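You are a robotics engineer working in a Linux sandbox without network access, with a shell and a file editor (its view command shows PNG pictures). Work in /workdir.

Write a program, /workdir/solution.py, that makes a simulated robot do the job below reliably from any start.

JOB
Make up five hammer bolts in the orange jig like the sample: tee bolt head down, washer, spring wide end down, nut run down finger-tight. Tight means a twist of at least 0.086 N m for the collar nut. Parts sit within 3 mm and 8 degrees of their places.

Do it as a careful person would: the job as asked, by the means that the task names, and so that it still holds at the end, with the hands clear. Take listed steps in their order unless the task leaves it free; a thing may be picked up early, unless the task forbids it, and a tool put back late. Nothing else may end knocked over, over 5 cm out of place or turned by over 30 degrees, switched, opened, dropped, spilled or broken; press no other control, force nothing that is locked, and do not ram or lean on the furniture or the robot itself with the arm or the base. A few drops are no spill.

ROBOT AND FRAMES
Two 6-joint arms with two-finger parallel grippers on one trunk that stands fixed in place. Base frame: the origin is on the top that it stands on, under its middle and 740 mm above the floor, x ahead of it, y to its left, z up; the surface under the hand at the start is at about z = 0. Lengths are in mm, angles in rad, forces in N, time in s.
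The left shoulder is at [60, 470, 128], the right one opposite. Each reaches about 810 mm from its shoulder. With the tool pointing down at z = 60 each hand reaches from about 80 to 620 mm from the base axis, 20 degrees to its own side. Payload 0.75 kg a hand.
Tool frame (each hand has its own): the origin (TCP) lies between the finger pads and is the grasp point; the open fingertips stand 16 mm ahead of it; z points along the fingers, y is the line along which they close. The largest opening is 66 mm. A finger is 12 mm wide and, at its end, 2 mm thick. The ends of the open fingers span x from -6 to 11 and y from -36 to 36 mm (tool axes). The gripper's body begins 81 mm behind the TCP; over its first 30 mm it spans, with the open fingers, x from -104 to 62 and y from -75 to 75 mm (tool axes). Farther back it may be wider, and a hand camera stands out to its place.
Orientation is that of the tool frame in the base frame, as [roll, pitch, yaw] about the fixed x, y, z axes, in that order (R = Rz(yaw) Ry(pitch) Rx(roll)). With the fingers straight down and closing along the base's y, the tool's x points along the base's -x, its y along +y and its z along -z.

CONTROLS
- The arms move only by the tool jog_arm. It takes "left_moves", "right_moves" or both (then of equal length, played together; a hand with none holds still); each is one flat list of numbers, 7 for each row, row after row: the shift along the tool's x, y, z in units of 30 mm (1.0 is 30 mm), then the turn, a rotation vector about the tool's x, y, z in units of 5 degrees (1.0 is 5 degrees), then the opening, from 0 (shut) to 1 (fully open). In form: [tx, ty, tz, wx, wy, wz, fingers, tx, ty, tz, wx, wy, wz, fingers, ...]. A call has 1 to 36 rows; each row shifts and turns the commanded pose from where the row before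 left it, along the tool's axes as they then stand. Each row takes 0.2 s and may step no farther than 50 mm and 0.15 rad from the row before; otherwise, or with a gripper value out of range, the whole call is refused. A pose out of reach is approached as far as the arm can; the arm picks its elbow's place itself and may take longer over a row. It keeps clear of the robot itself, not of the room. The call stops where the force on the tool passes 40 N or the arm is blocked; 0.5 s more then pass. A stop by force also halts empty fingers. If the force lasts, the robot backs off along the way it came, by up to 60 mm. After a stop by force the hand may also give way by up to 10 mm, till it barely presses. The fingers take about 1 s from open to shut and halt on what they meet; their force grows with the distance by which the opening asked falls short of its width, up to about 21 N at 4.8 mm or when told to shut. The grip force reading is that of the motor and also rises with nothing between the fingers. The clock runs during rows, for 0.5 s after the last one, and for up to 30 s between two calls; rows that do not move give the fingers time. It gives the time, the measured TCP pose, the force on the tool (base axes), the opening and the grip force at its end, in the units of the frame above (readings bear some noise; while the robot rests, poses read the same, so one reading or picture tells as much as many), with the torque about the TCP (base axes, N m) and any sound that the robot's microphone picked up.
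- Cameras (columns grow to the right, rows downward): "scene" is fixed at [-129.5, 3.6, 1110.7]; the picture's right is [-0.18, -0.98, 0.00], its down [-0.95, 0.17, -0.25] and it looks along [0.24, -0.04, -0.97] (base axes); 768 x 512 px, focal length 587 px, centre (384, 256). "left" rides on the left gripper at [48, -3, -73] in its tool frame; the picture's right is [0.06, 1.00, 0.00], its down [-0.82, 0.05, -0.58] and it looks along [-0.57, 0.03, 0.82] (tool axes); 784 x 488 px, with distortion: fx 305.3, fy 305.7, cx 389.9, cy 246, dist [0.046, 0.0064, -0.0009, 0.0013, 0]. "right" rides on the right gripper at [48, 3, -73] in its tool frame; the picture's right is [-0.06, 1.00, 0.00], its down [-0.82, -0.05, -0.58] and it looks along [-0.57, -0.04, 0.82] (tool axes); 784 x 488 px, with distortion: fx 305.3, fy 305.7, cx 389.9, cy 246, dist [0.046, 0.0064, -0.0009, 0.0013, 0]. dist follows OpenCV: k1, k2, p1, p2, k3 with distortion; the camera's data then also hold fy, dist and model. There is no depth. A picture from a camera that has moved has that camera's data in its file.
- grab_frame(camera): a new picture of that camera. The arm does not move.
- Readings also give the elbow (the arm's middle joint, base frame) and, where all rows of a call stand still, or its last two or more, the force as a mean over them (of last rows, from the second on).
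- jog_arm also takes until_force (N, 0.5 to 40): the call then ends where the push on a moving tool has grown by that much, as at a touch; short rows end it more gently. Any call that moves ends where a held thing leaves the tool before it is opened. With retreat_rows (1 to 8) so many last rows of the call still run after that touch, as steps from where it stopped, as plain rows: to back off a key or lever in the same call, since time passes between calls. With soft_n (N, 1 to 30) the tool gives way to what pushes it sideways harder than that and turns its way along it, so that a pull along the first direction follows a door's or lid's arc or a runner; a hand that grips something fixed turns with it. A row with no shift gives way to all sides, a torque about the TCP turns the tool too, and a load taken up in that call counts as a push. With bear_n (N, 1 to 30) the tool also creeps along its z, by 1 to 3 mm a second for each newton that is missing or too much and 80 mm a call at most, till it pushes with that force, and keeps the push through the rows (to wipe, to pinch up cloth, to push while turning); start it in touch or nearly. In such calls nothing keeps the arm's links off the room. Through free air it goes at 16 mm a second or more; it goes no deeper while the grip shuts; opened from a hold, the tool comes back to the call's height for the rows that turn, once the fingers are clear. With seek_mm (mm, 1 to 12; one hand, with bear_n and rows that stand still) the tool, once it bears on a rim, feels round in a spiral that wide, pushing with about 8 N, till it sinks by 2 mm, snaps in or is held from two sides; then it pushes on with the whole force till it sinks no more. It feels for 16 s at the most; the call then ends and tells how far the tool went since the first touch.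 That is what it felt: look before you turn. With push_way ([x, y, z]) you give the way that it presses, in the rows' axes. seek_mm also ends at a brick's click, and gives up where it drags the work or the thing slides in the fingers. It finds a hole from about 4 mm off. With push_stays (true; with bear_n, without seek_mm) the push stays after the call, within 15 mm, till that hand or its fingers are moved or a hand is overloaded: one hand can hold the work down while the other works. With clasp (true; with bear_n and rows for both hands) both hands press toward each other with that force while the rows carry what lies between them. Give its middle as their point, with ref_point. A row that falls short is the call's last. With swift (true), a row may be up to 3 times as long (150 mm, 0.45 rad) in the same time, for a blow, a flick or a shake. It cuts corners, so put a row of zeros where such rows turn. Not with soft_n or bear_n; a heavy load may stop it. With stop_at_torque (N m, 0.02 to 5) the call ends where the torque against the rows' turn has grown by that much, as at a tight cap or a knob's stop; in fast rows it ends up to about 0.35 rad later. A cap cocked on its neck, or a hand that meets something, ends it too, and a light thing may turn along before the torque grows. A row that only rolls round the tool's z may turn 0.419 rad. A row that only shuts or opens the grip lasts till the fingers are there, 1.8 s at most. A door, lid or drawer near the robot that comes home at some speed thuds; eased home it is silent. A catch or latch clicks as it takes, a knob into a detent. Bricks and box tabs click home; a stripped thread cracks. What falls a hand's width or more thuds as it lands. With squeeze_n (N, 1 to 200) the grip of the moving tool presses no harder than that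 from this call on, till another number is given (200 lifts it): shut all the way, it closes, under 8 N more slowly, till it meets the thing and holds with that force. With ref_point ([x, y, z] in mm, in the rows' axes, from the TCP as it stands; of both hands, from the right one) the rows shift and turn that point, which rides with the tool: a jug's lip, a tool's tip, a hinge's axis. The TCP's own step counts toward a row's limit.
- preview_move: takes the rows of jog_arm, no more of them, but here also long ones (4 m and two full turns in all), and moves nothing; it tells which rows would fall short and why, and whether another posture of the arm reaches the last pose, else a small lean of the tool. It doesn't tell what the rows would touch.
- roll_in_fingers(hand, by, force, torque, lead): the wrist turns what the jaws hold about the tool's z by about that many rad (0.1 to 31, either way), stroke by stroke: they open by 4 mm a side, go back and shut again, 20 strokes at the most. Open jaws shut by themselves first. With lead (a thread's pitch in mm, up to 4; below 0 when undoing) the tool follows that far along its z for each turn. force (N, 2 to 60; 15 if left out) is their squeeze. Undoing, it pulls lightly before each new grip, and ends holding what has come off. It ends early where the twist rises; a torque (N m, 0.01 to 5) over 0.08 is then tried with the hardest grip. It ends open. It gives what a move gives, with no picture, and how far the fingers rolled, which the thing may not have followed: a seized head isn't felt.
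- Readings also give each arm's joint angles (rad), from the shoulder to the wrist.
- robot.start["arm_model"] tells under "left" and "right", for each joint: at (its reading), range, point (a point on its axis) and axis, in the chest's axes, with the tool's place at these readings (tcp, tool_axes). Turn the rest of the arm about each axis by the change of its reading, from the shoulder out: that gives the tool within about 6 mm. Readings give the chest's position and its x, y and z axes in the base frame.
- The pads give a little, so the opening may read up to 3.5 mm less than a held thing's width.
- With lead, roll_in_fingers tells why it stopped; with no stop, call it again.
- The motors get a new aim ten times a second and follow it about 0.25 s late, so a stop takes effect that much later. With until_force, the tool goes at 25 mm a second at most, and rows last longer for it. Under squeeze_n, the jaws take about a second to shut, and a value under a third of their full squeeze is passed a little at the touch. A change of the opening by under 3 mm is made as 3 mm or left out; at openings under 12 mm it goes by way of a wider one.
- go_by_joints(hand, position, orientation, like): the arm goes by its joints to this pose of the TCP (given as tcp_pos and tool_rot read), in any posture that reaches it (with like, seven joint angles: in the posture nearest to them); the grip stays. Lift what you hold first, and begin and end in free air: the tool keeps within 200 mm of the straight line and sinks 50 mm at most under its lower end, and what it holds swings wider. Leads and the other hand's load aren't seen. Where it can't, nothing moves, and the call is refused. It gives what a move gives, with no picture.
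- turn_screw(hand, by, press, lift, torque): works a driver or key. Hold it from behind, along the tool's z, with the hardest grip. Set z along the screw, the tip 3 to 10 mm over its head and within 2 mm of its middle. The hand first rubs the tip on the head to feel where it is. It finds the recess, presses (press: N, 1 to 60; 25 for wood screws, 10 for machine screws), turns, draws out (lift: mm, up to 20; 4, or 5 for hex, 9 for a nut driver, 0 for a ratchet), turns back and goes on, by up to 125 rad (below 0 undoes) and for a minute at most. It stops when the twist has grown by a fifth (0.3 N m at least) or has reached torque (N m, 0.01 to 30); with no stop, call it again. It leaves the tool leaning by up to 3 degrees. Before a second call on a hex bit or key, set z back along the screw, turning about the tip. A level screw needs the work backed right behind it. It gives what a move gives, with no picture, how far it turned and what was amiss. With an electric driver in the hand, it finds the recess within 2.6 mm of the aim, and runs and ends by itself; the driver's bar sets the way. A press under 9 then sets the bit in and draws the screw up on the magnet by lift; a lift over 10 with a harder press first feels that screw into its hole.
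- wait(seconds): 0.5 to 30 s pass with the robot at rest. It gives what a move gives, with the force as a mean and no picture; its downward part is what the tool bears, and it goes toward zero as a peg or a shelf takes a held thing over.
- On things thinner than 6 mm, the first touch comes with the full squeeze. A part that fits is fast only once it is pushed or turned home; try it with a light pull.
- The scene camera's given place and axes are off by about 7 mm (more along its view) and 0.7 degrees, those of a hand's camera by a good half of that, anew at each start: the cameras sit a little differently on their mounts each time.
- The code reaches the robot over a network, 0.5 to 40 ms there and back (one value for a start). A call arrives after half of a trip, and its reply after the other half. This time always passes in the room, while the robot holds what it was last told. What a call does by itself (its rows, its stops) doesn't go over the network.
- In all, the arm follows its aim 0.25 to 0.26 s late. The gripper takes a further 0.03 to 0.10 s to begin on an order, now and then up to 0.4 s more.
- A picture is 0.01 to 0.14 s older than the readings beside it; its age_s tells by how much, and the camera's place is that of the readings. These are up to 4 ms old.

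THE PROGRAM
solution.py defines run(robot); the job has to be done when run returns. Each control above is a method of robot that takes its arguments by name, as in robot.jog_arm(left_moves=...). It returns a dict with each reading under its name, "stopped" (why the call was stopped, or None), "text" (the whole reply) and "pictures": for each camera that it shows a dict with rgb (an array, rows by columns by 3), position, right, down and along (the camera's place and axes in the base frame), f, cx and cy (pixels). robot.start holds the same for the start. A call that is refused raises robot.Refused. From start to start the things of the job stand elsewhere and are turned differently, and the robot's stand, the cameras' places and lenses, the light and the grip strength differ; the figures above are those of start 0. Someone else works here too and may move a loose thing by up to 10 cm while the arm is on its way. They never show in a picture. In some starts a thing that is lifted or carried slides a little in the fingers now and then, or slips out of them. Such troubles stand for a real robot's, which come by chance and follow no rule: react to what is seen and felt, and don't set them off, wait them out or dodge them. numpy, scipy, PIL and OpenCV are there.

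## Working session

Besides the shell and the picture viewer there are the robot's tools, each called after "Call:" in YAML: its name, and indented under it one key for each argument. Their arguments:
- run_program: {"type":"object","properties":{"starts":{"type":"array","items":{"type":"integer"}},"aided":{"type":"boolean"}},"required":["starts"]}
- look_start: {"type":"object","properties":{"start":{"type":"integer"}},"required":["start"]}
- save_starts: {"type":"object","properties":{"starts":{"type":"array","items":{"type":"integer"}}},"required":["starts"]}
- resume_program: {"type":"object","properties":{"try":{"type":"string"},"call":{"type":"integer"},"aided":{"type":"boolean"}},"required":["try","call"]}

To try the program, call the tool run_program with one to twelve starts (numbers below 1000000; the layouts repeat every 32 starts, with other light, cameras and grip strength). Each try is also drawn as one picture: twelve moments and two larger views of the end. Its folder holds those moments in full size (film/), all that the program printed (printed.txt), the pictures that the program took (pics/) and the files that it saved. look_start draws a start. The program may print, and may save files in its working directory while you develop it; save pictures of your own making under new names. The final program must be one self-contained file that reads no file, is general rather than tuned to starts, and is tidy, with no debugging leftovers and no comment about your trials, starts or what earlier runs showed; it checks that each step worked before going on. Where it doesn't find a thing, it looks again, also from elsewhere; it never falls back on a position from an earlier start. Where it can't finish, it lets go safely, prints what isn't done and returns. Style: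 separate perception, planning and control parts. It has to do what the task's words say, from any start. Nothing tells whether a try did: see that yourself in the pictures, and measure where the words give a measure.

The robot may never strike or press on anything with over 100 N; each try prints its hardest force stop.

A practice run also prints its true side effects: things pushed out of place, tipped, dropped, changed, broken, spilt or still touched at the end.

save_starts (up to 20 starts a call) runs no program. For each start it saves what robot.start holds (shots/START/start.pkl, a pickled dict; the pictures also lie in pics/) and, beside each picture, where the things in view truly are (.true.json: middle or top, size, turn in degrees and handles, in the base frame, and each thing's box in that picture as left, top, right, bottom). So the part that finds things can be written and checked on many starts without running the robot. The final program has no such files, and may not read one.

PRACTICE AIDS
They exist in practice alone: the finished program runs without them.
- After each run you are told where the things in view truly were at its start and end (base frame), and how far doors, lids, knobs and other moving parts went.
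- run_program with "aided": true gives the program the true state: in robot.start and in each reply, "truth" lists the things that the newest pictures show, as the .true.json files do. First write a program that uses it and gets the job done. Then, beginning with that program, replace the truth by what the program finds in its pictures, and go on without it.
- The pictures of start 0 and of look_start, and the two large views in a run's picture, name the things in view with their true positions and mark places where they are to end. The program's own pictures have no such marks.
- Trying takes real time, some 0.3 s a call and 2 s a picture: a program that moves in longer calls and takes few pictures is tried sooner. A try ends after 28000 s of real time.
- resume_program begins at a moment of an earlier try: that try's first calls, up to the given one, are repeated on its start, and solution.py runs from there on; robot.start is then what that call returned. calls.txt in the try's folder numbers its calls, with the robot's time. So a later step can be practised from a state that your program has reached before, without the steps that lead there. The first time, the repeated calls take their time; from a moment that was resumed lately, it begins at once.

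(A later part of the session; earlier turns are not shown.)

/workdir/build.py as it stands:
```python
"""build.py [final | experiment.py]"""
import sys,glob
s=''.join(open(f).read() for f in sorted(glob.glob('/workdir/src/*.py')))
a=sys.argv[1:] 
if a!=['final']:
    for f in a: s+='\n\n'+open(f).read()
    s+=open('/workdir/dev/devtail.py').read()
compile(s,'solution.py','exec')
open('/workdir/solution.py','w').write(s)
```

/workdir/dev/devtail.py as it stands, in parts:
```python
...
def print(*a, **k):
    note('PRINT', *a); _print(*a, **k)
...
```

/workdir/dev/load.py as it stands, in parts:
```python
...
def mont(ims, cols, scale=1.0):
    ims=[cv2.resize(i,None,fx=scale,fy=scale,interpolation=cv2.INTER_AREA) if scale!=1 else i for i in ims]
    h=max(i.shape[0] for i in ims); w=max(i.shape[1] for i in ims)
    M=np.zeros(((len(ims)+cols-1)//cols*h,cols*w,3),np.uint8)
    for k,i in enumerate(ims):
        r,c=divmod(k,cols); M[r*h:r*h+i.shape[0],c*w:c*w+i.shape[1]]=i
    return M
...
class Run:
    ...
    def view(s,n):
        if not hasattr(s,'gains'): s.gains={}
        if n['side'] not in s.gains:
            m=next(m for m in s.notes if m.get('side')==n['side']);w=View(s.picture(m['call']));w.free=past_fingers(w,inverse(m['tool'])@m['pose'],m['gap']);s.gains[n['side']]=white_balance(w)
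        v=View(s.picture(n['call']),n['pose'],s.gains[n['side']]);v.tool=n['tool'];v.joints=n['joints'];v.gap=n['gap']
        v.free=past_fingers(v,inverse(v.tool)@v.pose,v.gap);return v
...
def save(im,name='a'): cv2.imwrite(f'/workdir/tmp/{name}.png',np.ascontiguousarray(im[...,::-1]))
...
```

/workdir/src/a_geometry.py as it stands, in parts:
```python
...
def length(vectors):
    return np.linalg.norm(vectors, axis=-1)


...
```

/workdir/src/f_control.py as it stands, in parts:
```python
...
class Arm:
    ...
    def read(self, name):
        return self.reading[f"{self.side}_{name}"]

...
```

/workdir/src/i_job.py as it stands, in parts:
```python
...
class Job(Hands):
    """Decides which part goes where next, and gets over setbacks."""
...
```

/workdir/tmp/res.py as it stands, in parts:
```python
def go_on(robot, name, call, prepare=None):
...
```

```bash
cd /workdir && cat tmp/res.py tmp/base.py tmp/x23.py dev/devtail.py tmp/ed.py; cat dev/load.py
```

```text
def go_on(robot, name, call, prepare=None):
    job, n = resumed(robot, name, call)
    job.calibrate = lambda: None
    if prepare: prepare(job)
    try:
        job.work(); job.park(job.active)
    except Setback as s:
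        print('Giving up', s)
    job.report()
np.set_printoptions(precision=1, suppress=True, linewidth=200)
def resumed(robot, name, call):
    import pickle, glob
    start, log, notes = pickle.load(open(glob.glob(f'/workdir/runs/{name}')[0] + '/log.pkl', 'rb'))
    now = robot.start; robot.start = start
    b = Job(robot); n = [n for n in notes if n['call'] == call][0]; load_state(b, n['state'])
    last = [o for nm, k, o in log[:call] if 'clock' in o][-1]
    for a in b.arms: a.reading = last
    return b, n
def lag(arm): return difference(arm.command, arm.read_pose)[3:] @ arm.read_pose[:3, 2]
_recover = Job.recover
def recover(self, setback):
    self.setbacks = getattr(self, "setbacks", 0) + 1
    if self.setbacks > 7: raise Setback("dev: too many setbacks")
    return _recover(self, setback)
Job.recover = recover


import pickle as _pickle, time as _time, copy as _copy, os as _os
exec(open('/workdir/dev/state.py').read())
_init = Bench.__init__
def _logged_init(self, robot):
    _init(self, robot); robot.bench = self
Bench.__init__ = _logged_init
class Logged:
    def __init__(s, robot):
        s._r = robot; s.start = robot.start; s.truth = None; s.Refused = robot.Refused; s.log = []; s.notes = []; s.lines = []; s.tag = None
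    def __getattr__(s, name):
        def call(**k):
            o = getattr(s._r, name)(**k)
            lean = dict(o); lean['pictures'] = {c: {a: b for a, b in p.items() if a != 'rgb'} for c, p in (o.get('pictures') or {}).items()}
            s.log.append((name, k, lean))
            if 'truth' in o: s.truth = o['truth']
            extra = [l for l in o['text'].split('\n') if 'sound' in l or 'hear' in l]
            if extra or o.get('stopped') and 'stop_at_torque' not in k: note('!!', o.get('stopped'), *extra)
            return o
        return call
    def save(s):
        _pickle.dump((s.start, s.log, s.notes), open('log.pkl', 'wb')); open('notes.txt', 'w').write('\n'.join(s.lines) + '\n')
def note(*a):
    f = lambda x: f'{x:.2f}' if isinstance(x, (float, np.floating)) else str(np.round(x, 1).tolist()).replace(',', '') if isinstance(x, np.ndarray) else str(x)
    _robot.lines.append(f'{len(_robot.log)} ' + ' '.join(f(x) for x in a if x is not None))
_print = print
def print(*a, **k):
    note('PRINT', *a); _print(*a, **k)
_look = Arm.look
def _logged_look(self, tag=None):
    v = _look(self)
    self.robot.notes.append(dict(call=len(self.robot.log), side=self.side, pose=v.pose, tool=v.tool, joints=v.joints, gap=self.gap, tag=tag or self.robot.tag, state=_copy.deepcopy(dump_state(self.robot.bench)), truth=self.robot.truth))
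    return v
Arm.look = _logged_look
_run = run
def run(robot):
    global _robot
    _robot = r = Logged(robot); t = _time.process_time(); w = _time.time()
    try: _run(r)
    except Exception:
        import traceback; print('CRASH', traceback.format_exc()[-700:])
    finally:
        print('calls', len(r.log), 'cpu', round(_time.process_time() - t), 'wall', round(_time.time() - w)); r.save()
def sub(f,a,b,n=1):
    f='/workdir/src/'+f if not f.startswith(('dev','tmp','build')) else '/workdir/'+f
    s=open(f).read(); assert a in s,(f,a); open(f,'w').write(s.replace(a,b,n))
def between(f,a,b,new):
    f='/workdir/src/'+f
    s=open(f).read(); i=s.index(a); j=s.index(b,i+1) if b else len(s); open(f,'w').write(s[:i]+new+s[j:])
import glob,pickle,sys,os
def source(): return ''.join(open(f).read() for f in sorted(glob.glob('/workdir/src/*.py')))
exec(compile(source(),'ALL','exec'))
np.set_printoptions(precision=2,suppress=True,linewidth=200)
def mont(ims, cols, scale=1.0):
    ims=[cv2.resize(i,None,fx=scale,fy=scale,interpolation=cv2.INTER_AREA) if scale!=1 else i for i in ims]
    h=max(i.shape[0] for i in ims); w=max(i.shape[1] for i in ims)
    M=np.zeros(((len(ims)+cols-1)//cols*h,cols*w,3),np.uint8)
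    for k,i in enumerate(ims):
        r,c=divmod(k,cols); M[r*h:r*h+i.shape[0],c*w:c*w+i.shape[1]]=i
    return M
def shot(s): return pickle.load(open(f'/workdir/shots/{s}/start.pkl','rb'))
def readpose(o,side): return frame(o[side+'_tcp_pos'],Rotation.from_euler('xyz',o[side+'_tool_rot']).as_matrix())
class Run:
    def __init__(s,name):
        s.dir=sorted(glob.glob(f'/workdir/runs/{name}*'),key=len)[0]
        s.start,s.log,s.notes=pickle.load(open(s.dir+'/log.pkl','rb'))
    def picture(s,call,cam=None):
        o=s.log[call-1][2]['pictures'];cam=cam or list(o)[0]
        k=sum(1 for e in s.log[:call] if cam in e[2]['pictures'])
        f=sorted(glob.glob(f'{s.dir}/pics/*_{cam}.png'),key=lambda f:int(f.split('/')[-1].split('_')[0]))[k]
        return dict(o[cam],rgb=cv2.imread(f)[...,::-1].copy())
    def view(s,n):
        if not hasattr(s,'gains'): s.gains={}
        if n['side'] not in s.gains:
            m=next(m for m in s.notes if m.get('side')==n['side']);w=View(s.picture(m['call']));w.free=past_fingers(w,inverse(m['tool'])@m['pose'],m['gap']);s.gains[n['side']]=white_balance(w)
        v=View(s.picture(n['call']),n['pose'],s.gains[n['side']]);v.tool=n['tool'];v.joints=n['joints'];v.gap=n['gap']
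        v.free=past_fingers(v,inverse(v.tool)@v.pose,v.gap);return v
def dots(im,px,col,k=1,off=(0,0)):
    for p in (np.reshape(px,(-1,2))-off+.5)*k-.5: cv2.circle(im,(int(p[0]*16),int(p[1]*16)),12,col,-1,cv2.LINE_AA,4)
def save(im,name='a'): cv2.imwrite(f'/workdir/tmp/{name}.png',np.ascontiguousarray(im[...,::-1]))
KN={k.name:k for k in KINDS}
exec(open('/workdir/dev/state.py').read())
def note(*a): pass
def asPart(p): return p and Part(KN[p[0]],p[1],p[2],mk_imprint(p[3]) if len(p)>3 else None)
def armstate(n): return n['state']['arms'][n['side']=='right']
def offset(R):
    w=np.array([t['centre'] for t in R.start['truth'] if t['name']=='wide washer' and abs(t['centre'][2]-20)<1]);return np.array([40,245,0])-w.min(0)*[1,1,0]
def truth_of(R,n,kind,p):
    T=[t for t in n['truth'] or [] if kind.name in t['name']]
    if T:
        t=min(T,key=lambda t:length(t['centre']+offset(R)-p));c=t['centre']+offset(R)
        if length(c-p)<25: return c,t['yaw'],t['tilt']
def overlay(v,parts,half=90,k=2,cols=((255,0,0),(0,0,255),(255,255,0))):
    c=np.clip(v.project(parts[0].middle).astype(int)-half,0,v.size-2*half)
    im=cv2.resize(v.rgb[c[1]:c[1]+2*half,c[0]:c[0]+2*half],None,fx=k,fy=k,interpolation=cv2.INTER_CUBIC)
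    for p,col in zip(parts,cols): dots(im,v.project(carry(p.pose,p.kind.shape.edges(carry(inverse(p.pose),v.eye))[0])),col,k,c)
    return im
def model_of(R,n):
    side=n['side'];m=Calibration.__new__(Calibration);m.__dict__.update(armstate(n)['model']);m.chain=Chain(R.start['arm_model'][side],R.start['chest position']);return m
def solve(m,S,spread,its=15):
    m=copy.copy(m);m.values=np.zeros(len(spread))
    for _ in range(its):
        A,b=np.diag(spread**-2.0),-m.values/spread**2
        for q,pose,W in S:
            cam,J=m.camera(q);miss=difference(pose,cam)
            A+=J.T@W@J;b+=J.T@W@miss
        m.values=m.values+np.linalg.solve(A,b)
    return m,np.array([(lambda d:d@W@d)(difference(pose,m.camera(q)[0])) for q,pose,W in S])
```

```bash
cd /workdir && ls runs | tail -30; cat dev/state.py; python3 - <<'E'
import pickle,glob
for name,call in (('022_start24',148),('020_start5',187),('019_start10',276)):
    d=glob.glob(f'/workdir/runs/{name}*')
    start,log,notes=pickle.load(open(f'/workdir/runs/{name}/log.pkl','rb'))
    print(d,[n['call'] for n in notes if abs(n['call']-call)<25],[o['clock'] for nm,k,o in log[:call] if 'clock' in o][-1], log[call-1][0], log[call-1][2].keys() if 0 else '')
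E
```

```text
019_start2
019_start22
019_start25
019_start3
019_start8
020_start11
020_start13
020_start14
020_start18
020_start19
020_start20
020_start23
020_start30
020_start31
020_start5
020_start8
020_start9
021_start31
022_start12
022_start15
022_start16
022_start17
022_start18
022_start20
022_start21
022_start24
022_start26
022_start27
022_start28
022_start29
def dump_state(b):
    P = lambda p: (p.kind.name, p.pose, p.score, p.imprint and p.imprint.__dict__, p.tumbled)
    return dict(arms=[dict(model={k: v for k, v in a.model.__dict__.items() if k != 'chain'}, trim=a.trim, command=a.command, gains=a.gains, opening=a.opening, held=a.held and P(a.held)) for a in b.arms],
                fixtures=b.fixtures and (b.fixtures.racks, b.fixtures.stands), loose=[P(p) for p in b.loose], stacks=[[P(p) for p in s] for s in b.stacks],
                active=b.active and b.active.side, more=dict(tight=b.tight, unsure=b.unsure, stale=b.stale, surveys=b.surveys, leads=b.leads, dead_ends=b.dead_ends, lost_at=b.lost_at))
def load_state(b, d):
    K = {k.name: k for k in KINDS}; P = lambda p: Part(K[p[0]], p[1], p[2], mk_imprint(p[3]) if len(p) > 3 else None, len(p) > 4 and p[4])
    b.__dict__.update(d.get('more', dict(stale=False)))
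    for a, s in zip(b.arms, d['arms']):
        a.model.__dict__.update(s['model']); a.trim, a.command, a.gains, a.opening = s.get('trim', np.zeros(6)), s['command'], s['gains'], s['opening']
        a.fingers = a.opening; a.held = s.get('held') and P(s['held']); a.grip_gap = a.held.width - 2 if a.held else 66
        if a.side == d['active']: b.active = a
    b.fixtures = d['fixtures'] and Fixtures(*d['fixtures']); b.loose = [P(p) for p in d['loose']]; b.stacks = [[P(p) for p in s] for s in d['stacks']]
def mk_imprint(d):
    if not d: return None
    i = Imprint.__new__(Imprint); i.__dict__.update(d); return i
['/workdir/runs/022_start24'] [127, 132, 137, 140, 148, 151, 154, 157, 160, 163, 168, 171] 280.9 grab_frame 
['/workdir/runs/020_start5'] [165, 170, 173, 176, 180, 187, 189, 191, 193, 195, 197, 200, 202, 204, 206, 208, 210] 429.4 grab_frame 
['/workdir/runs/019_start10'] [259, 262, 265, 268, 276, 278, 280, 282, 284, 286, 289, 291, 293, 295, 297, 299] 561.1 grab_frame 
```

```bash
cd /workdir && cat > tmp/x30.py <<'E'
CASES = (('022_start24',148,[-210,135,110]),('020_start5',187,[81,22,96]),('019_start10',276,[98,334,78]))
def run(robot):
    import pickle
    def away(case):
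        start, log, notes = pickle.load(open(f'/workdir/runs/{case[0]}/log.pkl', 'rb'))
        p = log[case[1]-1][2]['pictures']; q = robot.start['pictures']
        return min([length(np.subtract(p[c]['position'], q[c]['position'])) for c in p if c in q] + [999])
    name, call, drop = min(CASES, key=away)
    def prepare(job):
        job.missed, job.lost_at, job.stale = True, np.array(drop, float), False
        job.active.held = None
    Job.wanting_all = Job.wanting
    _advance = Job.advance
    def advance(self, kind):
        self.first = getattr(self, 'first', kind)
        if kind is not self.first: raise KeyboardInterrupt
        return _advance(self, kind)
    Job.advance = advance
    try: go_on(robot, name, call, prepare)
    except KeyboardInterrupt: print('kind done')
E
python3 build.py tmp/base.py tmp/res.py tmp/x23.py tmp/x30.py && echo ok; grep -n "" runs/022_start24/notes.txt | sed -n 1,45p | cut -c1-200; echo; awk '$1>150 && $1<200' runs/020_start5/notes.txt | cut -c1-200; echo;  awk '$1>240 && $1<300' runs/019_start10/notes.txt | cut -c1-200
```

```text
ok
1:114 SURVEY w0.80 w0.79 w0.77 w0.76 n0.75 n0.71 n0.71 n0.71 n0.70 b0.70 b0.68 w0.66 b0.62 s0.61 b0.60 s0.59 b0.55 s0.51 s0.48 s0.46 b0.32 s0.30 b0.30 n0.28 n0.31/111 n0.27/110 s0.23 b0.27/90 s0.22 n0
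2:115 DIRECT bolt left [-34.8 334.6 32.3] 4 0.00
3:118 loose bolt 0.69 [0.4 0.4 -0.5] 5.75 0.30
4:121 low 0.67 [0.2 0.1 0.1] [-0.3 0.0 0.2]
5:127 held 0.45 [0.2 0.7 -0.4 -0.1 0.1 -0.1]
6:128 entry [-0.2 0.3 -0.6]
7:130 down [0.4 -0.1 -0.9]
8:132 seated 0.60 [0.3 0.0 14.0]
9:134 DIRECT bolt left [-209.5 137.5 26.5] 3 0.00
10:137 loose bolt 0.63 [0.1 -0.5 -0.6] -0.20 0.19
11:140 low 0.63 [0.4 -0.2 0.7] [-0.1 0.2 -0.0]
12:143 !! stopped in row 9 (left hand): the held thing left the tool; the commanded pose is now the measured one
13:143 PRINT Setback: a bolt slipped out of the fingers.
14:183 SURVEY w0.79 n0.76 w0.76 n0.72 n0.71 n0.70 n0.69 b0.68 w0.67 b0.65 w0.64 s0.60 s0.59 s0.53 b0.51 w0.50 s0.48 s0.48 b0.34 n0.31 n0.31/110 b0.26 b0.24 s0.28/100 b0.23 n0.22 b0.21 s0.21 s0.21/99
15:184 DIRECT bolt left [-94.9 305.0 31.9] 3 8.00
16:189 loose bolt 0.75 [-0.1 0.1 0.0] 5.83 0.51
17:192 low 0.66 [-0.2 0.3 0.5] [0.5 -0.0 -0.7]
18:198 held 0.56 [-0.6 0.4 0.8 0.5 -0.3 0.2]
19:199 entry [0.5 -0.1 -0.6]
20:201 down [0.1 0.5 -1.8]
21:203 seated 0.63 [-0.0 0.3 14.0]
22:205 DIRECT bolt left [-95.3 365.4 32.1] 2 0.00
23:209 loose bolt 0.72 [0.6 -0.2 -0.1] 5.79 0.63
24:213 low 0.63 [0.2 -0.0 0.6] [0.2 -0.5 -0.0]
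25:220 held 0.49 [0.3 0.5 -1.2 -0.3 -0.1 -0.8]
26:221 entry [-0.2 0.5 0.6]
27:225 down [0.5 -0.5 -0.2]
28:227 seated 0.62 [0.4 -0.3 14.0]
29:229 DIRECT bolt left [-34.9 274.9 32.0] 1 0.00
30:232 loose bolt 0.74 [0.3 -0.1 0.1] 5.98 0.12
31:236 low 0.71 [0.5 -0.4 -0.0] [-0.3 0.1 -0.3]
32:242 held 0.59 [-0.0 0.5 -0.3 0.1 0.0 -0.0]
33:244 entry [-0.6 -0.2 -1.1]
34:247 down [0.1 -0.5 -0.8]
35:249 seated 0.69 [-0.1 -0.2 14.0]
36:250 DIRECT bolt left [-264.5 117.3 25.6] 0 8.00
37:253 loose nut 0.24 [-8.1 -2.1 -14.8] -0.09 109.42
38:253 PRINT Setback: a bolt is not where it was seen.
39:254 PRINT Setback: no bolt is in sight and in reach.
40:294 SURVEY w0.82 w0.80 w0.78 n0.75 w0.75 n0.74 n0.74 w0.73 n0.70 n0.66 s0.56 s0.52 s0.51 s0.51 s0.49 b0.34 b0.33 s0.32 b0.29 s0.28 n0.31/110 s0.26 s0.26 s0.26/101 w0.20 b0.20
41:294 DIRECT bolt left [-247.7 123.2 26.1] 0 8.00
42:299 loose nut 0.26 [-22.2 -5.2 -15.3] -0.04 109.90
43:299 PRINT Setback: a bolt is not where it was seen.
44:300 DIRECT bolt left [-10.3 127.5 50.4] 0 16.00
45:304 loose bolt 0.26 [4.5 2.6 0.1] 24.44 0.53

156 held 0.41 [-0.0 0.1 0.0 -0.2 0.4 0.3]
157 entry [-0.1 -0.4 -1.1]
161 down [1.0 -0.4 6.8]
161 PRINT Setback: the bolt does not go down.
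165 held 0.41 [0.5 0.3 -0.2 0.6 0.8 3.4]
170 loose bolt 0.68 [-1.2 2.1 -1.6] -0.59 0.99
173 stacked 0.00 0.00 0.01 0.06 5.95
173 STACK 1 0 0
173 DIRECT bolt left [78.9 27.1 25.7] 1 16.00
176 loose bolt 0.67 [0.2 -0.3 -0.3] -0.65 0.38
180 low 0.64 [0.1 -0.3 -0.8] [0.1 0.2 -0.1]
182 !! stopped in row 7 (left hand): the held thing left the tool; the commanded pose is now the measured one
182 PRINT Setback: a bolt slipped out of the fingers.

241 DIRECT washer left [99.9 274.7 18.8] 2 0.00
243 loose washer 0.81 [-0.2 0.2 1.2] 17.77 0.49
246 low 0.80 [-0.0 0.3 0.0] [0.2 0.4 0.7]
250 held 0.88 [-0.1 0.3 -0.0 -0.1 -0.2 -0.6]
253 entry [0.1 -0.6 -0.8]
257 down [0.7 -0.7 -0.0]
259 seated 0.69 [0.8 -0.8 0.0]
262 DIRECT washer left [99.8 334.8 19.1] 1 0.00
265 loose washer 0.85 [0.5 0.1 0.6] 17.47 0.46
268 low 0.82 [0.3 -0.1 -0.0] [-0.2 -0.4 -0.1]
270 !! stopped in row 9 (left hand): the held thing left the tool; the commanded pose is now the measured one
270 PRINT Setback: a washer slipped out of the fingers.
299 SURVEY w0.77 n0.70 s0.66 n0.65 n0.63 n0.60 s0.58 n0.56 s0.52 s0.52 s0.49 w0.43 n0.35 b0.29 n0.27 b0.22 b0.24/89 b0.20/90
299 DIRECT washer left [39.4 365.1 19.2] 1 0.00
```

Call:
resume_program:
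  try: "022_start24"
  call: 148
  aided: true

```text
start 24: the program ran to its end; ended at 2076 s after 758 calls; force stops 1, the hardest at 42 N; side effects: none; picture: runs/023_start24/film.png
truly, at the start (base frame, mm): tee bolt middle [215.0, 445.0, 32.0], turned -90.0 degrees; wide washer middle [350.0, 445.0, 20.0], turned -90.0 degrees; cone spring middle [329.0, -224.0, 12.0], turned -91.0 degrees; tee bolt middle [215.0, 385.0, 32.0], turned -90.0 degrees; wide washer middle [350.0, 385.0, 20.0], turned -90.0 degrees; cone spring middle [114.0, -127.0, 12.0], turned -46.0 degrees; tee bolt middle [100.0, 219.0, 26.0], turned 34.0 degrees; wide washer middle [350.0, 325.0, 20.0], turned -90.0 degrees; cone spring middle [167.0, -291.0, 12.0], turned 53.0 degrees; tee bolt middle [275.0, 415.0, 32.0], turned -90.0 degrees; wide washer middle [410.0, 415.0, 20.0], turned -90.0 degrees; cone spring middle [218.0, -151.0, 12.0], turned 92.0 degrees; tee bolt middle [275.0, 355.0, 32.0], turned -90.0 degrees; wide washer middle [410.0, 355.0, 20.0], turned -90.0 degrees; cone spring middle [241.0, -274.0, 12.0], turned 155.0 degrees; collar nut middle [444.0, -101.0, 7.0], turned 83.0 degrees
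truly, at the end (base frame, mm): tee bolt middle [309.0, 17.0, 40.0], turned -90.0 degrees; wide washer middle [350.0, 445.0, 20.0], turned -90.0 degrees; cone spring middle [329.0, -224.0, 12.0], turned -91.0 degrees; tee bolt middle [309.0, 145.0, 40.0], turned -91.0 degrees; wide washer middle [350.0, 385.0, 20.0], turned -90.0 degrees; cone spring middle [114.0, -127.0, 12.0], turned -46.0 degrees; tee bolt middle [131.0, 3.0, 12.0], turned -93.0 degrees; wide washer middle [350.0, 325.0, 20.0], turned -90.0 degrees; cone spring middle [167.0, -291.0, 12.0], turned 53.0 degrees; tee bolt middle [309.0, 208.0, 40.0], turned -90.0 degrees; wide washer middle [410.0, 415.0, 20.0], turned -90.0 degrees; cone spring middle [218.0, -151.0, 12.0], turned 92.0 degrees; tee bolt middle [310.0, 79.0, 40.0], turned -93.0 degrees; wide washer middle [410.0, 355.0, 20.0], turned -90.0 degrees; cone spring middle [241.0, -274.0, 12.0], turned 155.0 degrees; collar nut middle [444.0, -101.0, 7.0], turned 83.0 degrees
Setback: a bolt is not where it was seen.
Setback: a bolt is not where it was seen.
Setback: no bolt is in sight and in reach.
Setback: no bolt is in sight and in reach.
Setback: no bolt is in sight and in reach.
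Setback: no bolt is in sight and in reach.
Setback: no bolt is in sight and in reach.
Giving up dev: too many setbacks
Not done: pocket 1 lacks its bolt, washer, spring, nut.
Not done: pocket 2 lacks its washer, spring, nut.
Not done: pocket 3 lacks its washer, spring, nut.
Not done: pocket 4 lacks its washer, spring, nut.
Not done: pocket 5 lacks its washer, spring, nut.
calls 758 cpu 445 wall 986
```

Call:
resume_program:
  try: "020_start5"
  call: 187
  aided: true

```text
start 5: the program ran to its end; ended at 1263 s after 332 calls; force stops 0; side effects: none; picture: runs/024_start5/film.png
truly, at the start (base frame, mm): tee bolt middle [165.0, 345.0, 32.0], turned -90.0 degrees; wide washer middle [300.0, 345.0, 20.0], turned -90.0 degrees; cone spring middle [91.0, -128.0, 12.0], turned -59.0 degrees; tee bolt middle [165.0, 285.0, 32.0], turned -90.0 degrees; wide washer middle [300.0, 285.0, 20.0], turned -90.0 degrees; cone spring middle [65.0, -323.0, 12.0], turned -22.0 degrees; tee bolt middle [-12.0, 145.0, 26.0], turned 14.0 degrees; wide washer middle [300.0, 225.0, 20.0], turned -90.0 degrees; cone spring middle [163.0, -376.0, 12.0], turned 64.0 degrees; tee bolt middle [-22.0, 284.0, 26.0], turned -76.0 degrees; wide washer middle [360.0, 315.0, 20.0], turned -90.0 degrees; cone spring middle [211.0, -264.0, 12.0], turned 149.0 degrees; tee bolt middle [225.0, 255.0, 32.0], turned -90.0 degrees; wide washer middle [360.0, 255.0, 20.0], turned -90.0 degrees; cone spring middle [232.0, -344.0, 12.0], turned 170.0 degrees; collar nut middle [301.0, -240.0, 7.0], turned 123.0 degrees
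truly, at the end (base frame, mm): wide washer middle [300.0, 345.0, 20.0], turned -90.0 degrees; cone spring middle [91.0, -128.0, 12.0], turned -59.0 degrees; tee bolt middle [260.0, 44.0, 40.0], turned -90.0 degrees; wide washer middle [300.0, 285.0, 20.0], turned -90.0 degrees; cone spring middle [65.0, -323.0, 12.0], turned -22.0 degrees; tee bolt middle [143.0, 18.0, 6.0], turned -6.0 degrees; wide washer middle [300.0, 225.0, 20.0], turned -90.0 degrees; cone spring middle [163.0, -376.0, 12.0], turned 64.0 degrees; tee bolt middle [260.0, 108.0, 40.0], turned -88.0 degrees; wide washer middle [360.0, 315.0, 20.0], turned -90.0 degrees; cone spring middle [211.0, -264.0, 12.0], turned 149.0 degrees; wide washer middle [360.0, 255.0, 20.0], turned -90.0 degrees; cone spring middle [232.0, -344.0, 12.0], turned 170.0 degrees; collar nut middle [301.0, -240.0, 7.0], turned 123.0 degrees; collar nut middle [405.0, -202.0, 7.0], turned 76.0 degrees; collar nut middle [350.0, -413.0, 7.0], turned 149.0 degrees
Setback: a bolt is not where it was seen.
Setback: the hand does not get down to a bolt.
Setback: the hand does not get down to a bolt.
Setback: the hand does not get down to a bolt.
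Setback: the hand does not get down to a bolt.
Setback: a bolt slipped out of the fingers.
Setback: a bolt slipped out of the fingers.
kind done
calls 332 cpu 319 wall 599
```

Call:
resume_program:
  try: "019_start10"
  call: 276
  aided: true

```text
start 10: the program ran to its end; ended at 759 s after 87 calls; force stops 0; side effects: none; picture: runs/025_start10/film.png
truly, at the start (base frame, mm): tee bolt middle [215.0, 445.0, 32.0], turned -90.0 degrees; wide washer middle [350.0, 445.0, 20.0], turned -90.0 degrees; cone spring middle [109.0, -147.0, 12.0], turned -72.0 degrees; tee bolt middle [215.0, 385.0, 32.0], turned -90.0 degrees; wide washer middle [350.0, 385.0, 20.0], turned -90.0 degrees; cone spring middle [178.0, -174.0, 12.0], turned -57.0 degrees; tee bolt middle [69.0, 266.0, 26.0], turned -61.0 degrees; wide washer middle [350.0, 325.0, 20.0], turned -90.0 degrees; cone spring middle [142.0, -292.0, 12.0], turned 30.0 degrees; tee bolt middle [275.0, 415.0, 32.0], turned -90.0 degrees; wide washer middle [410.0, 415.0, 20.0], turned -90.0 degrees; cone spring middle [290.0, -153.0, 12.0], turned 97.0 degrees; tee bolt middle [275.0, 355.0, 32.0], turned -90.0 degrees; wide washer middle [410.0, 355.0, 20.0], turned -90.0 degrees; cone spring middle [219.0, -248.0, 12.0], turned -154.0 degrees; collar nut middle [464.0, -94.0, 7.0], turned 107.0 degrees
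truly, at the end (base frame, mm): tee bolt middle [311.0, -48.0, 40.0], turned 90.0 degrees; wide washer middle [310.0, 16.0, 27.0], turned -75.0 degrees; cone spring middle [109.0, -147.0, 12.0], turned -72.0 degrees; tee bolt middle [309.0, 143.0, 40.0], turned -89.0 degrees; wide washer middle [309.0, 209.0, 27.0], turned -119.0 degrees; cone spring middle [178.0, -174.0, 12.0], turned -57.0 degrees; tee bolt middle [310.0, 209.0, 40.0], turned -90.0 degrees; wide washer middle [309.0, 143.0, 27.0], turned -118.0 degrees; tee bolt middle [310.0, 17.0, 40.0], turned -91.0 degrees; wide washer middle [310.0, -48.0, 27.0], turned 165.0 degrees; cone spring middle [290.0, -153.0, 12.0], turned 97.0 degrees; tee bolt middle [310.0, 79.0, 40.0], turned -90.0 degrees; wide washer middle [310.0, 79.0, 27.0], turned -126.0 degrees; collar nut middle [464.0, -94.0, 7.0], turned 107.0 degrees; collar nut middle [352.0, -141.0, 7.0], turned 145.0 degrees; collar nut middle [381.0, -230.0, 7.0], turned 109.0 degrees
kind done
calls 87 cpu 35 wall 114
```

```bash
cd /workdir && for r in 023_start24 024_start5 025_start10; do echo == $r; grep -v -E "^[0-9]+ (entry|down|seated) " runs/$r/notes.txt | cut -c1-220 | head -75; done
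```

```text
== 023_start24
12 STUDY [-210.0 135.0 12.0] 4 0.07 b0.44/105 w0.23/72 s0.14/104 n0.33/94
12 studied bolt [-264.4 117.8 14.7] 2.37
13 DIRECT bolt left [-94.9 304.4 32.8] 3 16.00
17 loose bolt 0.77 [-0.1 0.3 -0.6] 6.22 0.22
22 low 0.69 [0.3 -0.2 0.5] [-0.3 0.2 0.1]
28 held 0.55 [0.2 0.2 -0.6 0.1 -0.1 0.1]
35 DIRECT bolt left [-34.6 274.2 32.3] 2 0.00
38 loose bolt 0.67 [-0.7 1.1 0.0] 6.23 0.15
43 low 0.64 [0.3 0.1 0.4] [-0.2 0.1 -0.3]
50 held 0.45 [-0.0 0.3 -0.2 -0.0 0.2 -0.8]
62 DIRECT bolt left [-95.5 365.4 31.9] 1 0.00
65 loose bolt 0.74 [1.1 -0.4 0.0] 5.70 0.63
69 low 0.69 [0.4 0.1 0.4] [-0.1 0.6 0.1]
76 held 0.43 [0.1 0.6 0.3 0.0 0.3 0.5]
82 RELAY bolt left [-264.4 117.8 14.7] [-180.0 -87.6 22.1] 16.00
86 loose bolt 0.72 [0.9 0.8 -0.8] 1.07 106.57
94 low 0.55 [-1.3 -0.3 -0.7] [-0.2 1.5 -2.2]
101 !! stopped in row 2 (left hand): the force on the tool passed its limit at 42 N (the readings are from after the stop); the commanded pose is now the measured one
108 held 0.41 [0.4 -0.0 -0.8 -0.8 0.5 0.5]
113 loose bolt 0.41 [1.3 7.6 13.9] -0.30 0.69
113 DIRECT bolt left [-179.5 -68.6 25.9] 0 8.00
116 loose nut 0.25 [-2.6 -16.0 -14.9] -0.05 109.05
116 PRINT Setback: a bolt is not where it was seen.
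129 STUDY [-179.5 -68.6 12.0] 4 0.30 b0.33/106 w0.25/65 s0.16/85 n0.20/118
168 SURVEY w0.81 w0.80 n0.76 n0.73 n0.72 n0.72 n0.72 w0.68 w0.67 s0.61 s0.59 s0.53 w0.51 s0.51 s0.50 b0.31 b0.27 b0.25 b0.23 n0.21
168 LEADS -38,-119:0.30 -180,-80:0.39 120,219:0.20 -16,384:0.18
180 STUDY [-37.7 -118.7 12.0] 4 []
196 STUDY [-179.7 -80.4 12.0] 4 0.32 b0.37/106 w0.21/69 s0.12/85 n0.23/82
196 studied bolt [-180.8 -77.4 12.6] -0.06
196 RELAY bolt left [-180.8 -77.4 12.6] [-180.0 -87.1 24.5] 16.00
200 loose bolt 0.59 [-0.1 0.4 -1.0] -1.52 107.56
208 low 0.35 [0.3 -0.2 -0.0] [-0.1 0.7 -1.4]
215 held 0.41 [0.1 0.2 -0.0 -1.8 0.0 1.4]
220 loose bolt 0.30 [1.0 3.5 11.6] -0.04 0.75
220 PRINT Setback: a bolt is not where it was seen.
234 STUDY [-179.8 -74.3 12.0] 4 0.34 b0.35/107 w0.27/67 s0.13/84 n0.24/68
275 SURVEY w0.82 w0.80 w0.79 w0.78 n0.77 w0.75 n0.74 n0.74 n0.69 n0.64 s0.60 s0.59 s0.52 s0.50 s0.47 n0.40/106 b0.30 b0.29 n0.29/110 s0.26/101 b0.22 n0.21
275 LEADS -35,-115:0.26 -177,-67:0.20 -11,217:0.19 120,218:0.21 -14,390:0.19 120,387:0.20 19,392:0.19
289 STUDY [119.7 218.2 12.0] 4 []
304 STUDY [119.8 387.1 12.0] 4 []
316 STUDY [-11.1 217.4 12.0] 4 []
316 PRINT Setback: no bolt is in sight and in reach.
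356 SURVEY w0.80 w0.79 w0.79 w0.77 n0.75 n0.73 n0.72 n0.71 w0.70 n0.70 s0.61 s0.61 s0.51 s0.50 s0.45 b0.32 b0.31 b0.28 b0.22 b0.21 b0.21 b0.20 s0.24/180
356 LEADS -37,-104:0.19 -179,-80:0.40 -10,218:0.21 8,219:0.17 120,218:0.24 -14,389:0.23
372 STUDY [-14.4 389.0 12.0] 4 0.01 b0.24/47 w0.39/1 s0.25/36 n0.35/139
372 studied washer [40.1 364.5 19.0] 16.61
384 STUDY [-179.0 -79.7 12.0] 4 0.34 b0.34/106 w0.23/69 s0.13/101 n0.24/83
399 STUDY [-37.3 -103.9 12.0] 4 []
399 PRINT Setback: no bolt is in sight and in reach.
438 SURVEY w0.86 w0.79 w0.79 n0.79 n0.75 n0.75 n0.73 n0.73 s0.57 s0.53 w0.52 s0.51 s0.47 s0.46 w0.40 b0.31 n0.31/180 b0.20
438 LEADS -40,-125:0.25 -179,-80:0.42 120,220:0.16
450 STUDY [119.9 220.0 12.0] 4 []
463 STUDY [-178.8 -79.7 12.0] 4 0.34 b0.34/106 w0.23/68 s0.14/84 n0.21/67
478 STUDY [-40.2 -125.3 12.0] 4 []
478 PRINT Setback: no bolt is in sight and in reach.
518 SURVEY w0.80 w0.79 w0.79 w0.77 n0.76 n0.73 n0.73 n0.72 n0.70 w0.69 s0.63 s0.60 s0.53 s0.52 s0.40 b0.35 b0.32 b0.29 b0.26 b0.23 n0.26/111 s0.22/99 n0.20/111
518 LEADS -34,-114:0.18 -179,-79:0.40 -11,218:0.19 8,219:0.17 120,218:0.18 -14,389:0.23
532 STUDY [-14.4 388.6 12.0] 4 0.02 b0.25/47 w0.39/10 s0.25/37 n0.37/138
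532 studied washer [40.3 364.7 17.8] 12.77
544 STUDY [-11.3 218.0 12.0] 4 []
557 STUDY [8.1 219.0 12.0] 4 []
557 PRINT Setback: no bolt is in sight and in reach.
597 SURVEY w0.82 w0.81 w0.80 n0.76 n0.74 n0.73 n0.71 n0.71 w0.67 s0.63 s0.63 s0.55 w0.51 s0.50 s0.50 b0.30 s0.28/99 b0.24 b0.24 n0.21 n0.21
597 LEADS -37,-117:0.28 -178,-80:0.38 -8,219:0.17 120,220:0.19
611 STUDY [120.1 219.6 12.0] 4 []
626 STUDY [-37.2 -117.3 12.0] 4 []
642 STUDY [-178.1 -79.5 12.0] 4 0.33 b0.36/106 w0.30/69 s0.14/102 n0.21/82
642 studied bolt [-179.2 -75.7 13.2] 0.62
642 RELAY bolt left [-179.2 -75.7 13.2] [-180.0 -87.2 23.8] 16.00
646 loose bolt 0.55 [-0.0 0.6 -0.9] -0.83 107.36
654 low 0.42 [0.4 -0.8 -0.2] [-0.1 1.4 -1.4]
667 held 0.32 [0.2 -0.0 0.3 -0.2 -0.3 0.0]
672 loose nut 0.41 [3.8 2.8 -4.5] -0.06 109.42
672 PRINT Setback: no bolt is in sight and in reach.
713 SURVEY w0.81 w0.80 w0.78 w0.78 w0.76 n0.75 n0.74 n0.73 n0.70 n0.66 s0.63 s0.57 s0.52 s0.50 s0.43 n0.36/111 b0.28 s0.32/99 s0.30/98 n0.29/110 n0.22 s0.26/99
== 024_start5
12 STUDY [81.0 22.0 12.0] 4 0.41 b0.51/90 w0.25/86 s0.16/69 n0.29/85
12 studied bolt [53.8 45.4 4.3] -2.30
13 RELAY bolt left [-94.6 364.5 32.2] [-117.7 20.8 49.1] 25.00
17 loose bolt 0.27 [-1.7 -9.6 -0.4] 5.51 1.37
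17 PRINT Setback: a bolt is not where it was seen.
30 STUDY [-94.6 364.5 12.0] 4 0.41 b0.70/1 w0.30/65 s0.19/48 n0.28/81
30 studied bolt [-94.9 365.1 33.0] 6.88
32 RELAY bolt left [-94.9 365.1 33.0] [-117.6 20.9 49.1] 25.00
36 loose bolt 0.72 [0.1 0.2 -0.1] 6.94 0.17
39 low 0.78 [-0.1 -0.1 0.2] [0.5 0.0 0.1]
45 held 0.44 [-0.4 0.0 0.0 -0.5 -0.3 0.6]
50 loose bolt 0.77 [0.2 0.1 -0.8] 0.10 0.07
50 DIRECT bolt left [-119.5 25.1 26.1] 1 16.00
53 loose bolt 0.70 [0.4 -0.7 -0.4] -0.37 0.38
61 low 0.62 [0.2 0.0 0.8] [-0.1 0.2 -0.4]
67 held 0.51 [-0.0 0.1 -0.2 -0.2 -0.2 0.2]
78 RELAY bolt left [53.8 45.4 4.3] [-120.0 8.3 20.7] 8.00
82 loose bolt 0.62 [-0.4 -0.1 -0.5] -2.69 90.48
89 PRINT Setback: the hand does not get down to a bolt.
103 STUDY [53.4 45.3 12.0] 4 0.50 b0.52/95 w0.20/87 s0.13/103 n0.25/111
103 studied bolt [53.5 44.6 6.8] -3.73
103 RELAY bolt left [53.5 44.6 6.8] [-120.0 36.9 20.6] 0.00
107 loose bolt 0.33 [0.0 -0.0 -0.2] -3.89 95.14
108 !! stopped in row 10 (left hand): the force on the tool changed by as much as was asked; the commanded pose now lies on the row's line, as far along as the tool got
108 PRINT Setback: the hand does not get down to a bolt.
121 STUDY [53.5 44.6 12.0] 4 0.51 b0.51/93 w0.19/87 s0.15/103 n0.23/91
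121 studied bolt [53.3 44.6 6.4] -3.41
121 RELAY bolt left [53.3 44.6 6.4] [-120.0 37.8 22.2] 16.00
125 loose bolt 0.35 [-0.0 0.0 0.1] -3.27 93.52
126 !! stopped in row 11 (left hand): the force on the tool changed by as much as was asked; the commanded pose now lies on the row's line, as far along as the tool got
126 PRINT Setback: the hand does not get down to a bolt.
139 STUDY [53.3 44.6 12.0] 4 0.51 b0.51/96 w0.21/89 s0.14/103 n0.23/90
139 studied bolt [53.5 44.6 6.8] -3.65
139 RELAY bolt left [53.5 44.6 6.8] [-120.0 9.7 26.2] 8.00
142 loose bolt 0.59 [0.0 -0.1 0.7] -3.30 94.37
149 PRINT Setback: the hand does not get down to a bolt.
163 STUDY [53.5 44.5 12.0] 4 0.51 b0.51/96 w0.22/84 s0.13/103 n0.24/91
163 studied bolt [53.5 44.7 7.2] -3.06
163 RELAY bolt left [53.5 44.7 7.2] [-120.0 19.0 20.0] 0.00
167 loose bolt 0.31 [-0.3 -0.3 -0.7] -3.54 96.49
172 low 0.32 [-0.2 -0.0 0.2] [-0.2 0.4 0.1]
179 held 0.21 [0.1 -0.9 0.1 0.1 -0.8 1.8]
184 loose bolt 0.51 [-0.2 0.0 -2.8] -1.38 91.49
184 RELAY bolt left [-120.1 24.9 5.0] [-120.0 35.0 20.3] 25.00
187 loose bolt 0.51 [-0.5 0.2 0.8] -0.13 90.13
191 low 0.42 [0.7 -0.0 0.1] [-0.4 0.1 0.7]
199 held 0.34 [-1.1 -0.6 -0.5 -0.1 -0.1 0.8]
204 loose bolt 0.54 [-0.5 0.1 -1.6] -0.32 90.43
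204 RELAY bolt left [-121.1 26.5 5.6] [-120.0 35.1 19.5] 25.00
207 loose bolt 0.53 [0.0 0.0 0.3] -0.19 90.04
213 low 0.40 [0.5 -0.3 -0.2] [0.2 0.2 -0.2]
220 held 0.35 [-0.2 -0.3 -0.3 0.1 -0.5 0.5]
225 loose bolt 0.56 [-0.5 0.0 -2.1] -0.26 90.39
225 RELAY bolt left [-120.9 25.2 5.6] [-120.0 35.1 19.4] 25.00
228 loose bolt 0.52 [-0.2 0.1 0.1] -0.25 90.18
231 low 0.42 [0.7 -0.0 -0.0] [0.2 -0.2 -0.8]
238 held 0.39 [-0.2 -0.1 -0.2 -0.0 0.2 0.4]
243 loose bolt 0.54 [-0.6 0.1 -2.0] -0.36 90.49
243 RELAY bolt left [-120.9 26.8 5.5] [-120.0 35.1 19.5] 25.00
246 loose bolt 0.51 [0.4 -0.7 -0.2] -0.76 91.05
250 low 0.41 [0.6 0.4 0.3] [-0.3 -0.4 -0.2]
258 held 0.33 [-0.6 -0.3 -0.1 -0.1 0.1 0.5]
263 loose bolt 0.55 [-0.7 0.3 -2.0] -0.16 90.30
263 RELAY bolt left [-120.9 25.6 5.7] [-120.0 35.2 19.3] 25.00
266 loose bolt 0.53 [0.3 -0.4 0.3] -0.01 90.04
270 low 0.45 [0.3 0.2 -0.3] [-0.0 -0.2 -0.1]
274 !! stopped in row 6 (left hand): the held thing left the tool; the commanded pose is now the measured one
274 PRINT Setback: a bolt slipped out of the fingers.
288 STUDY [-123.1 40.6 12.0] 4 0.43 b0.62/92 w0.22/57 s0.14/119 n0.26/113
288 studied bolt [-123.4 30.0 5.8] -0.87
288 RELAY bolt left [-123.4 30.0 5.8] [-120.0 34.8 19.6] 25.00
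292 loose bolt 0.45 [-0.5 -0.1 -0.2] -1.16 92.39
296 low 0.44 [0.3 -0.0 0.5] [-0.1 0.3 -0.2]
303 held 0.35 [-1.3 -0.1 -0.3 0.1 -0.1 -0.3]
308 loose bolt 0.54 [-0.3 0.5 -1.9] -0.34 90.32
== 025_start10
12 STUDY [98.0 334.0 12.0] 4 0.49 b0.26/21 w0.79/42 s0.35/5 n0.41/160
12 studied washer [88.6 337.9 18.3] 4.87
12 DIRECT washer left [39.7 364.8 20.0] 1 16.00
16 loose washer 0.81 [-0.4 0.1 0.0] 17.75 0.77
21 low 0.74 [0.8 0.2 -0.5] [-0.5 -0.3 0.0]
27 held 0.89 [-0.1 0.1 0.4 -0.2 -0.2 -0.8]
39 RELAY washer left [88.6 337.9 18.3] [-175.6 -67.4 16.4] 0.00
43 loose washer 0.89 [0.1 -0.1 -0.3] 4.64 41.43
51 low 0.89 [0.4 0.2 0.2] [-0.6 -1.1 0.2]
59 held 0.88 [-0.0 0.0 -0.2 0.1 -0.2 0.4]
64 loose washer 0.89 [-0.5 -0.8 -6.9] -0.09 0.25
64 DIRECT washer left [-180.3 -76.7 2.0] 0 8.00
67 loose washer 0.92 [0.4 0.4 -0.1] -0.22 0.42
72 low 0.94 [0.4 -0.0 -0.1] [0.1 0.5 -0.2]
79 held 0.69 [0.1 0.1 -0.8 -0.1 0.9 0.6]
87 PRINT kind done
87 PRINT calls 87 cpu 35 wall 114
```

```bash
cd /workdir && cat tmp/lg.py; python3 tmp/lg.py 023_start24 93 113; cat > tmp/k1.py <<'E'
exec(open('/workdir/dev/load.py').read())
R=Run('023_start24'); ims=[]
for c in (86,94,108,113,200,208,215,220):
    n=[n for n in R.notes if n['call']==c][0]; ims.append(R.view(n).rgb[60:440,160:620])
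save(mont(ims,4,0.85))
E
python3 tmp/k1.py
```

```text
exec(open('/workdir/dev/load.py').read())
R=Run(sys.argv[1]);a,b=int(sys.argv[2]),int(sys.argv[3])
side='left'
for i in range(a,b+1):
    nm,k,o=R.log[i-1]
    if nm=='grab_frame': print(i,'look',k['camera']);continue
    side=k.get('hand') or ('left' if 'left_moves' in k else 'right' if 'right_moves' in k else side)
    m=np.reshape(k.get(side+'_moves',np.zeros(7)),(-1,7))
    txt=[l for l in o['text'].split('\n') if ':' not in l[:22] and l.strip()]
    print(i,nm[:3],side[0],len(m),'d',(m[:,:3].sum(0)*30).round(1),'op',round(m[-1,6]*66),'pos',np.array(o[side+'_tcp_pos']),'F',np.array(o[side+'_wrist_force']).round(),'gap',o[side+'_gripper_width'],'q',np.array(o[side+'_joint angles'])[[0,1,3,4,5,6]].round(2) if len(sys.argv)>4 else '',(o['stopped'] or '')[:60],*[t[:150] for t in txt][:2] if len(sys.argv)>5 else '')
93 jog l 3 d [ 0.3 -0.6  0.5] op 22 pos [ 30.5 188.8  18.6] F [ 2. -1. 10.] gap 21.8 q  
94 look left
95 jog l 3 d [-0.8 -0.7  1.6] op 22 pos [ 30.3 188.7  18.7] F [ 3.  1. 14.] gap 22.2 q  
96 jog l 3 d [-0.  -0.6  0.8] op 22 pos [ 30.1 188.9  18.6] F [ 7.  4. 15.] gap 21.5 q  
97 jog l 3 d [ 0.  -0.5  0.8] op 22 pos [ 30.1 188.7  18.7] F [ 6.  6. 16.] gap 22.1 q  
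98 jog l 3 d [-0.2 -0.3  0.1] op 22 pos [ 30.2 188.5  18.7] F [ 4.  4. 19.] gap 22.7 q  
99 jog l 3 d [-0.3 -0.4  0.1] op 22 pos [ 30.2 188.6  18.7] F [ 5.  6. 22.] gap 22.6 q  
100 jog l 3 d [-0.1 -0.3 -0. ] op 22 pos [ 30.2 188.5  18.7] F [ 7.  4. 22.] gap 22.6 q  
101 jog l 2 d [ 2.6 -4.3  7.3] op 22 pos [ 30.3 188.8  18.7] F [0. 2. 3.] gap 22.1 q  stopped in row 2 (left hand): the force on the tool passed i
102 jog l 2 d [0. 0. 0.] op 0 pos [ 30.2 189.4  18.7] F [1. 3. 2.] gap 10.4 q  
103 jog l 11 d [-24.    2.8 -73.8] op 0 pos [ 28.6 189.7  95.1] F [-1.  2. -4.] gap 10.4 q  
104 go_ l 1 d [0. 0. 0.] op 0 pos [ 28.2 189.1  94.8] F [ 2. -1.  4.] gap 10.4 q  
105 jog l 36 d [-166.4  111.7   25.7] op 0 pos [122.5  -8.5  93.4] F [-3. 10. -0.] gap 10.4 q  
106 jog l 1 d [-1.5 -1.5 -7.1] op 0 pos [122.2 -10.4  94.1] F [ 1. -6. -1.] gap 10.4 q  
107 jog l 8 d [28.   2.9 54.9] op 0 pos [124.3  -8.4  33.1] F [ 2. -5. -2.] gap 10.4 q  
108 look left
109 jog l 4 d [3.  0.8 8.6] op 0 pos [126.  -11.1  26.1] F [ 1.  0. -0.] gap 10.4 q  
110 jog l 2 d [10.9  1.1 11.8] op 0 pos [125.8 -11.7  23.4] F [0. 1. 7.] gap 10.6 q  
111 jog l 2 d [0. 0. 0.] op 27 pos [130.6 -11.1  22.3] F [ 4. -2. 11.] gap 25.8 q  
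112 jog l 11 d [-45.2   1.3 -73.8] op 27 pos [127.9 -10.4  96.8] F [-1.  3. -3.] gap 26.4 q  
113 look left
```

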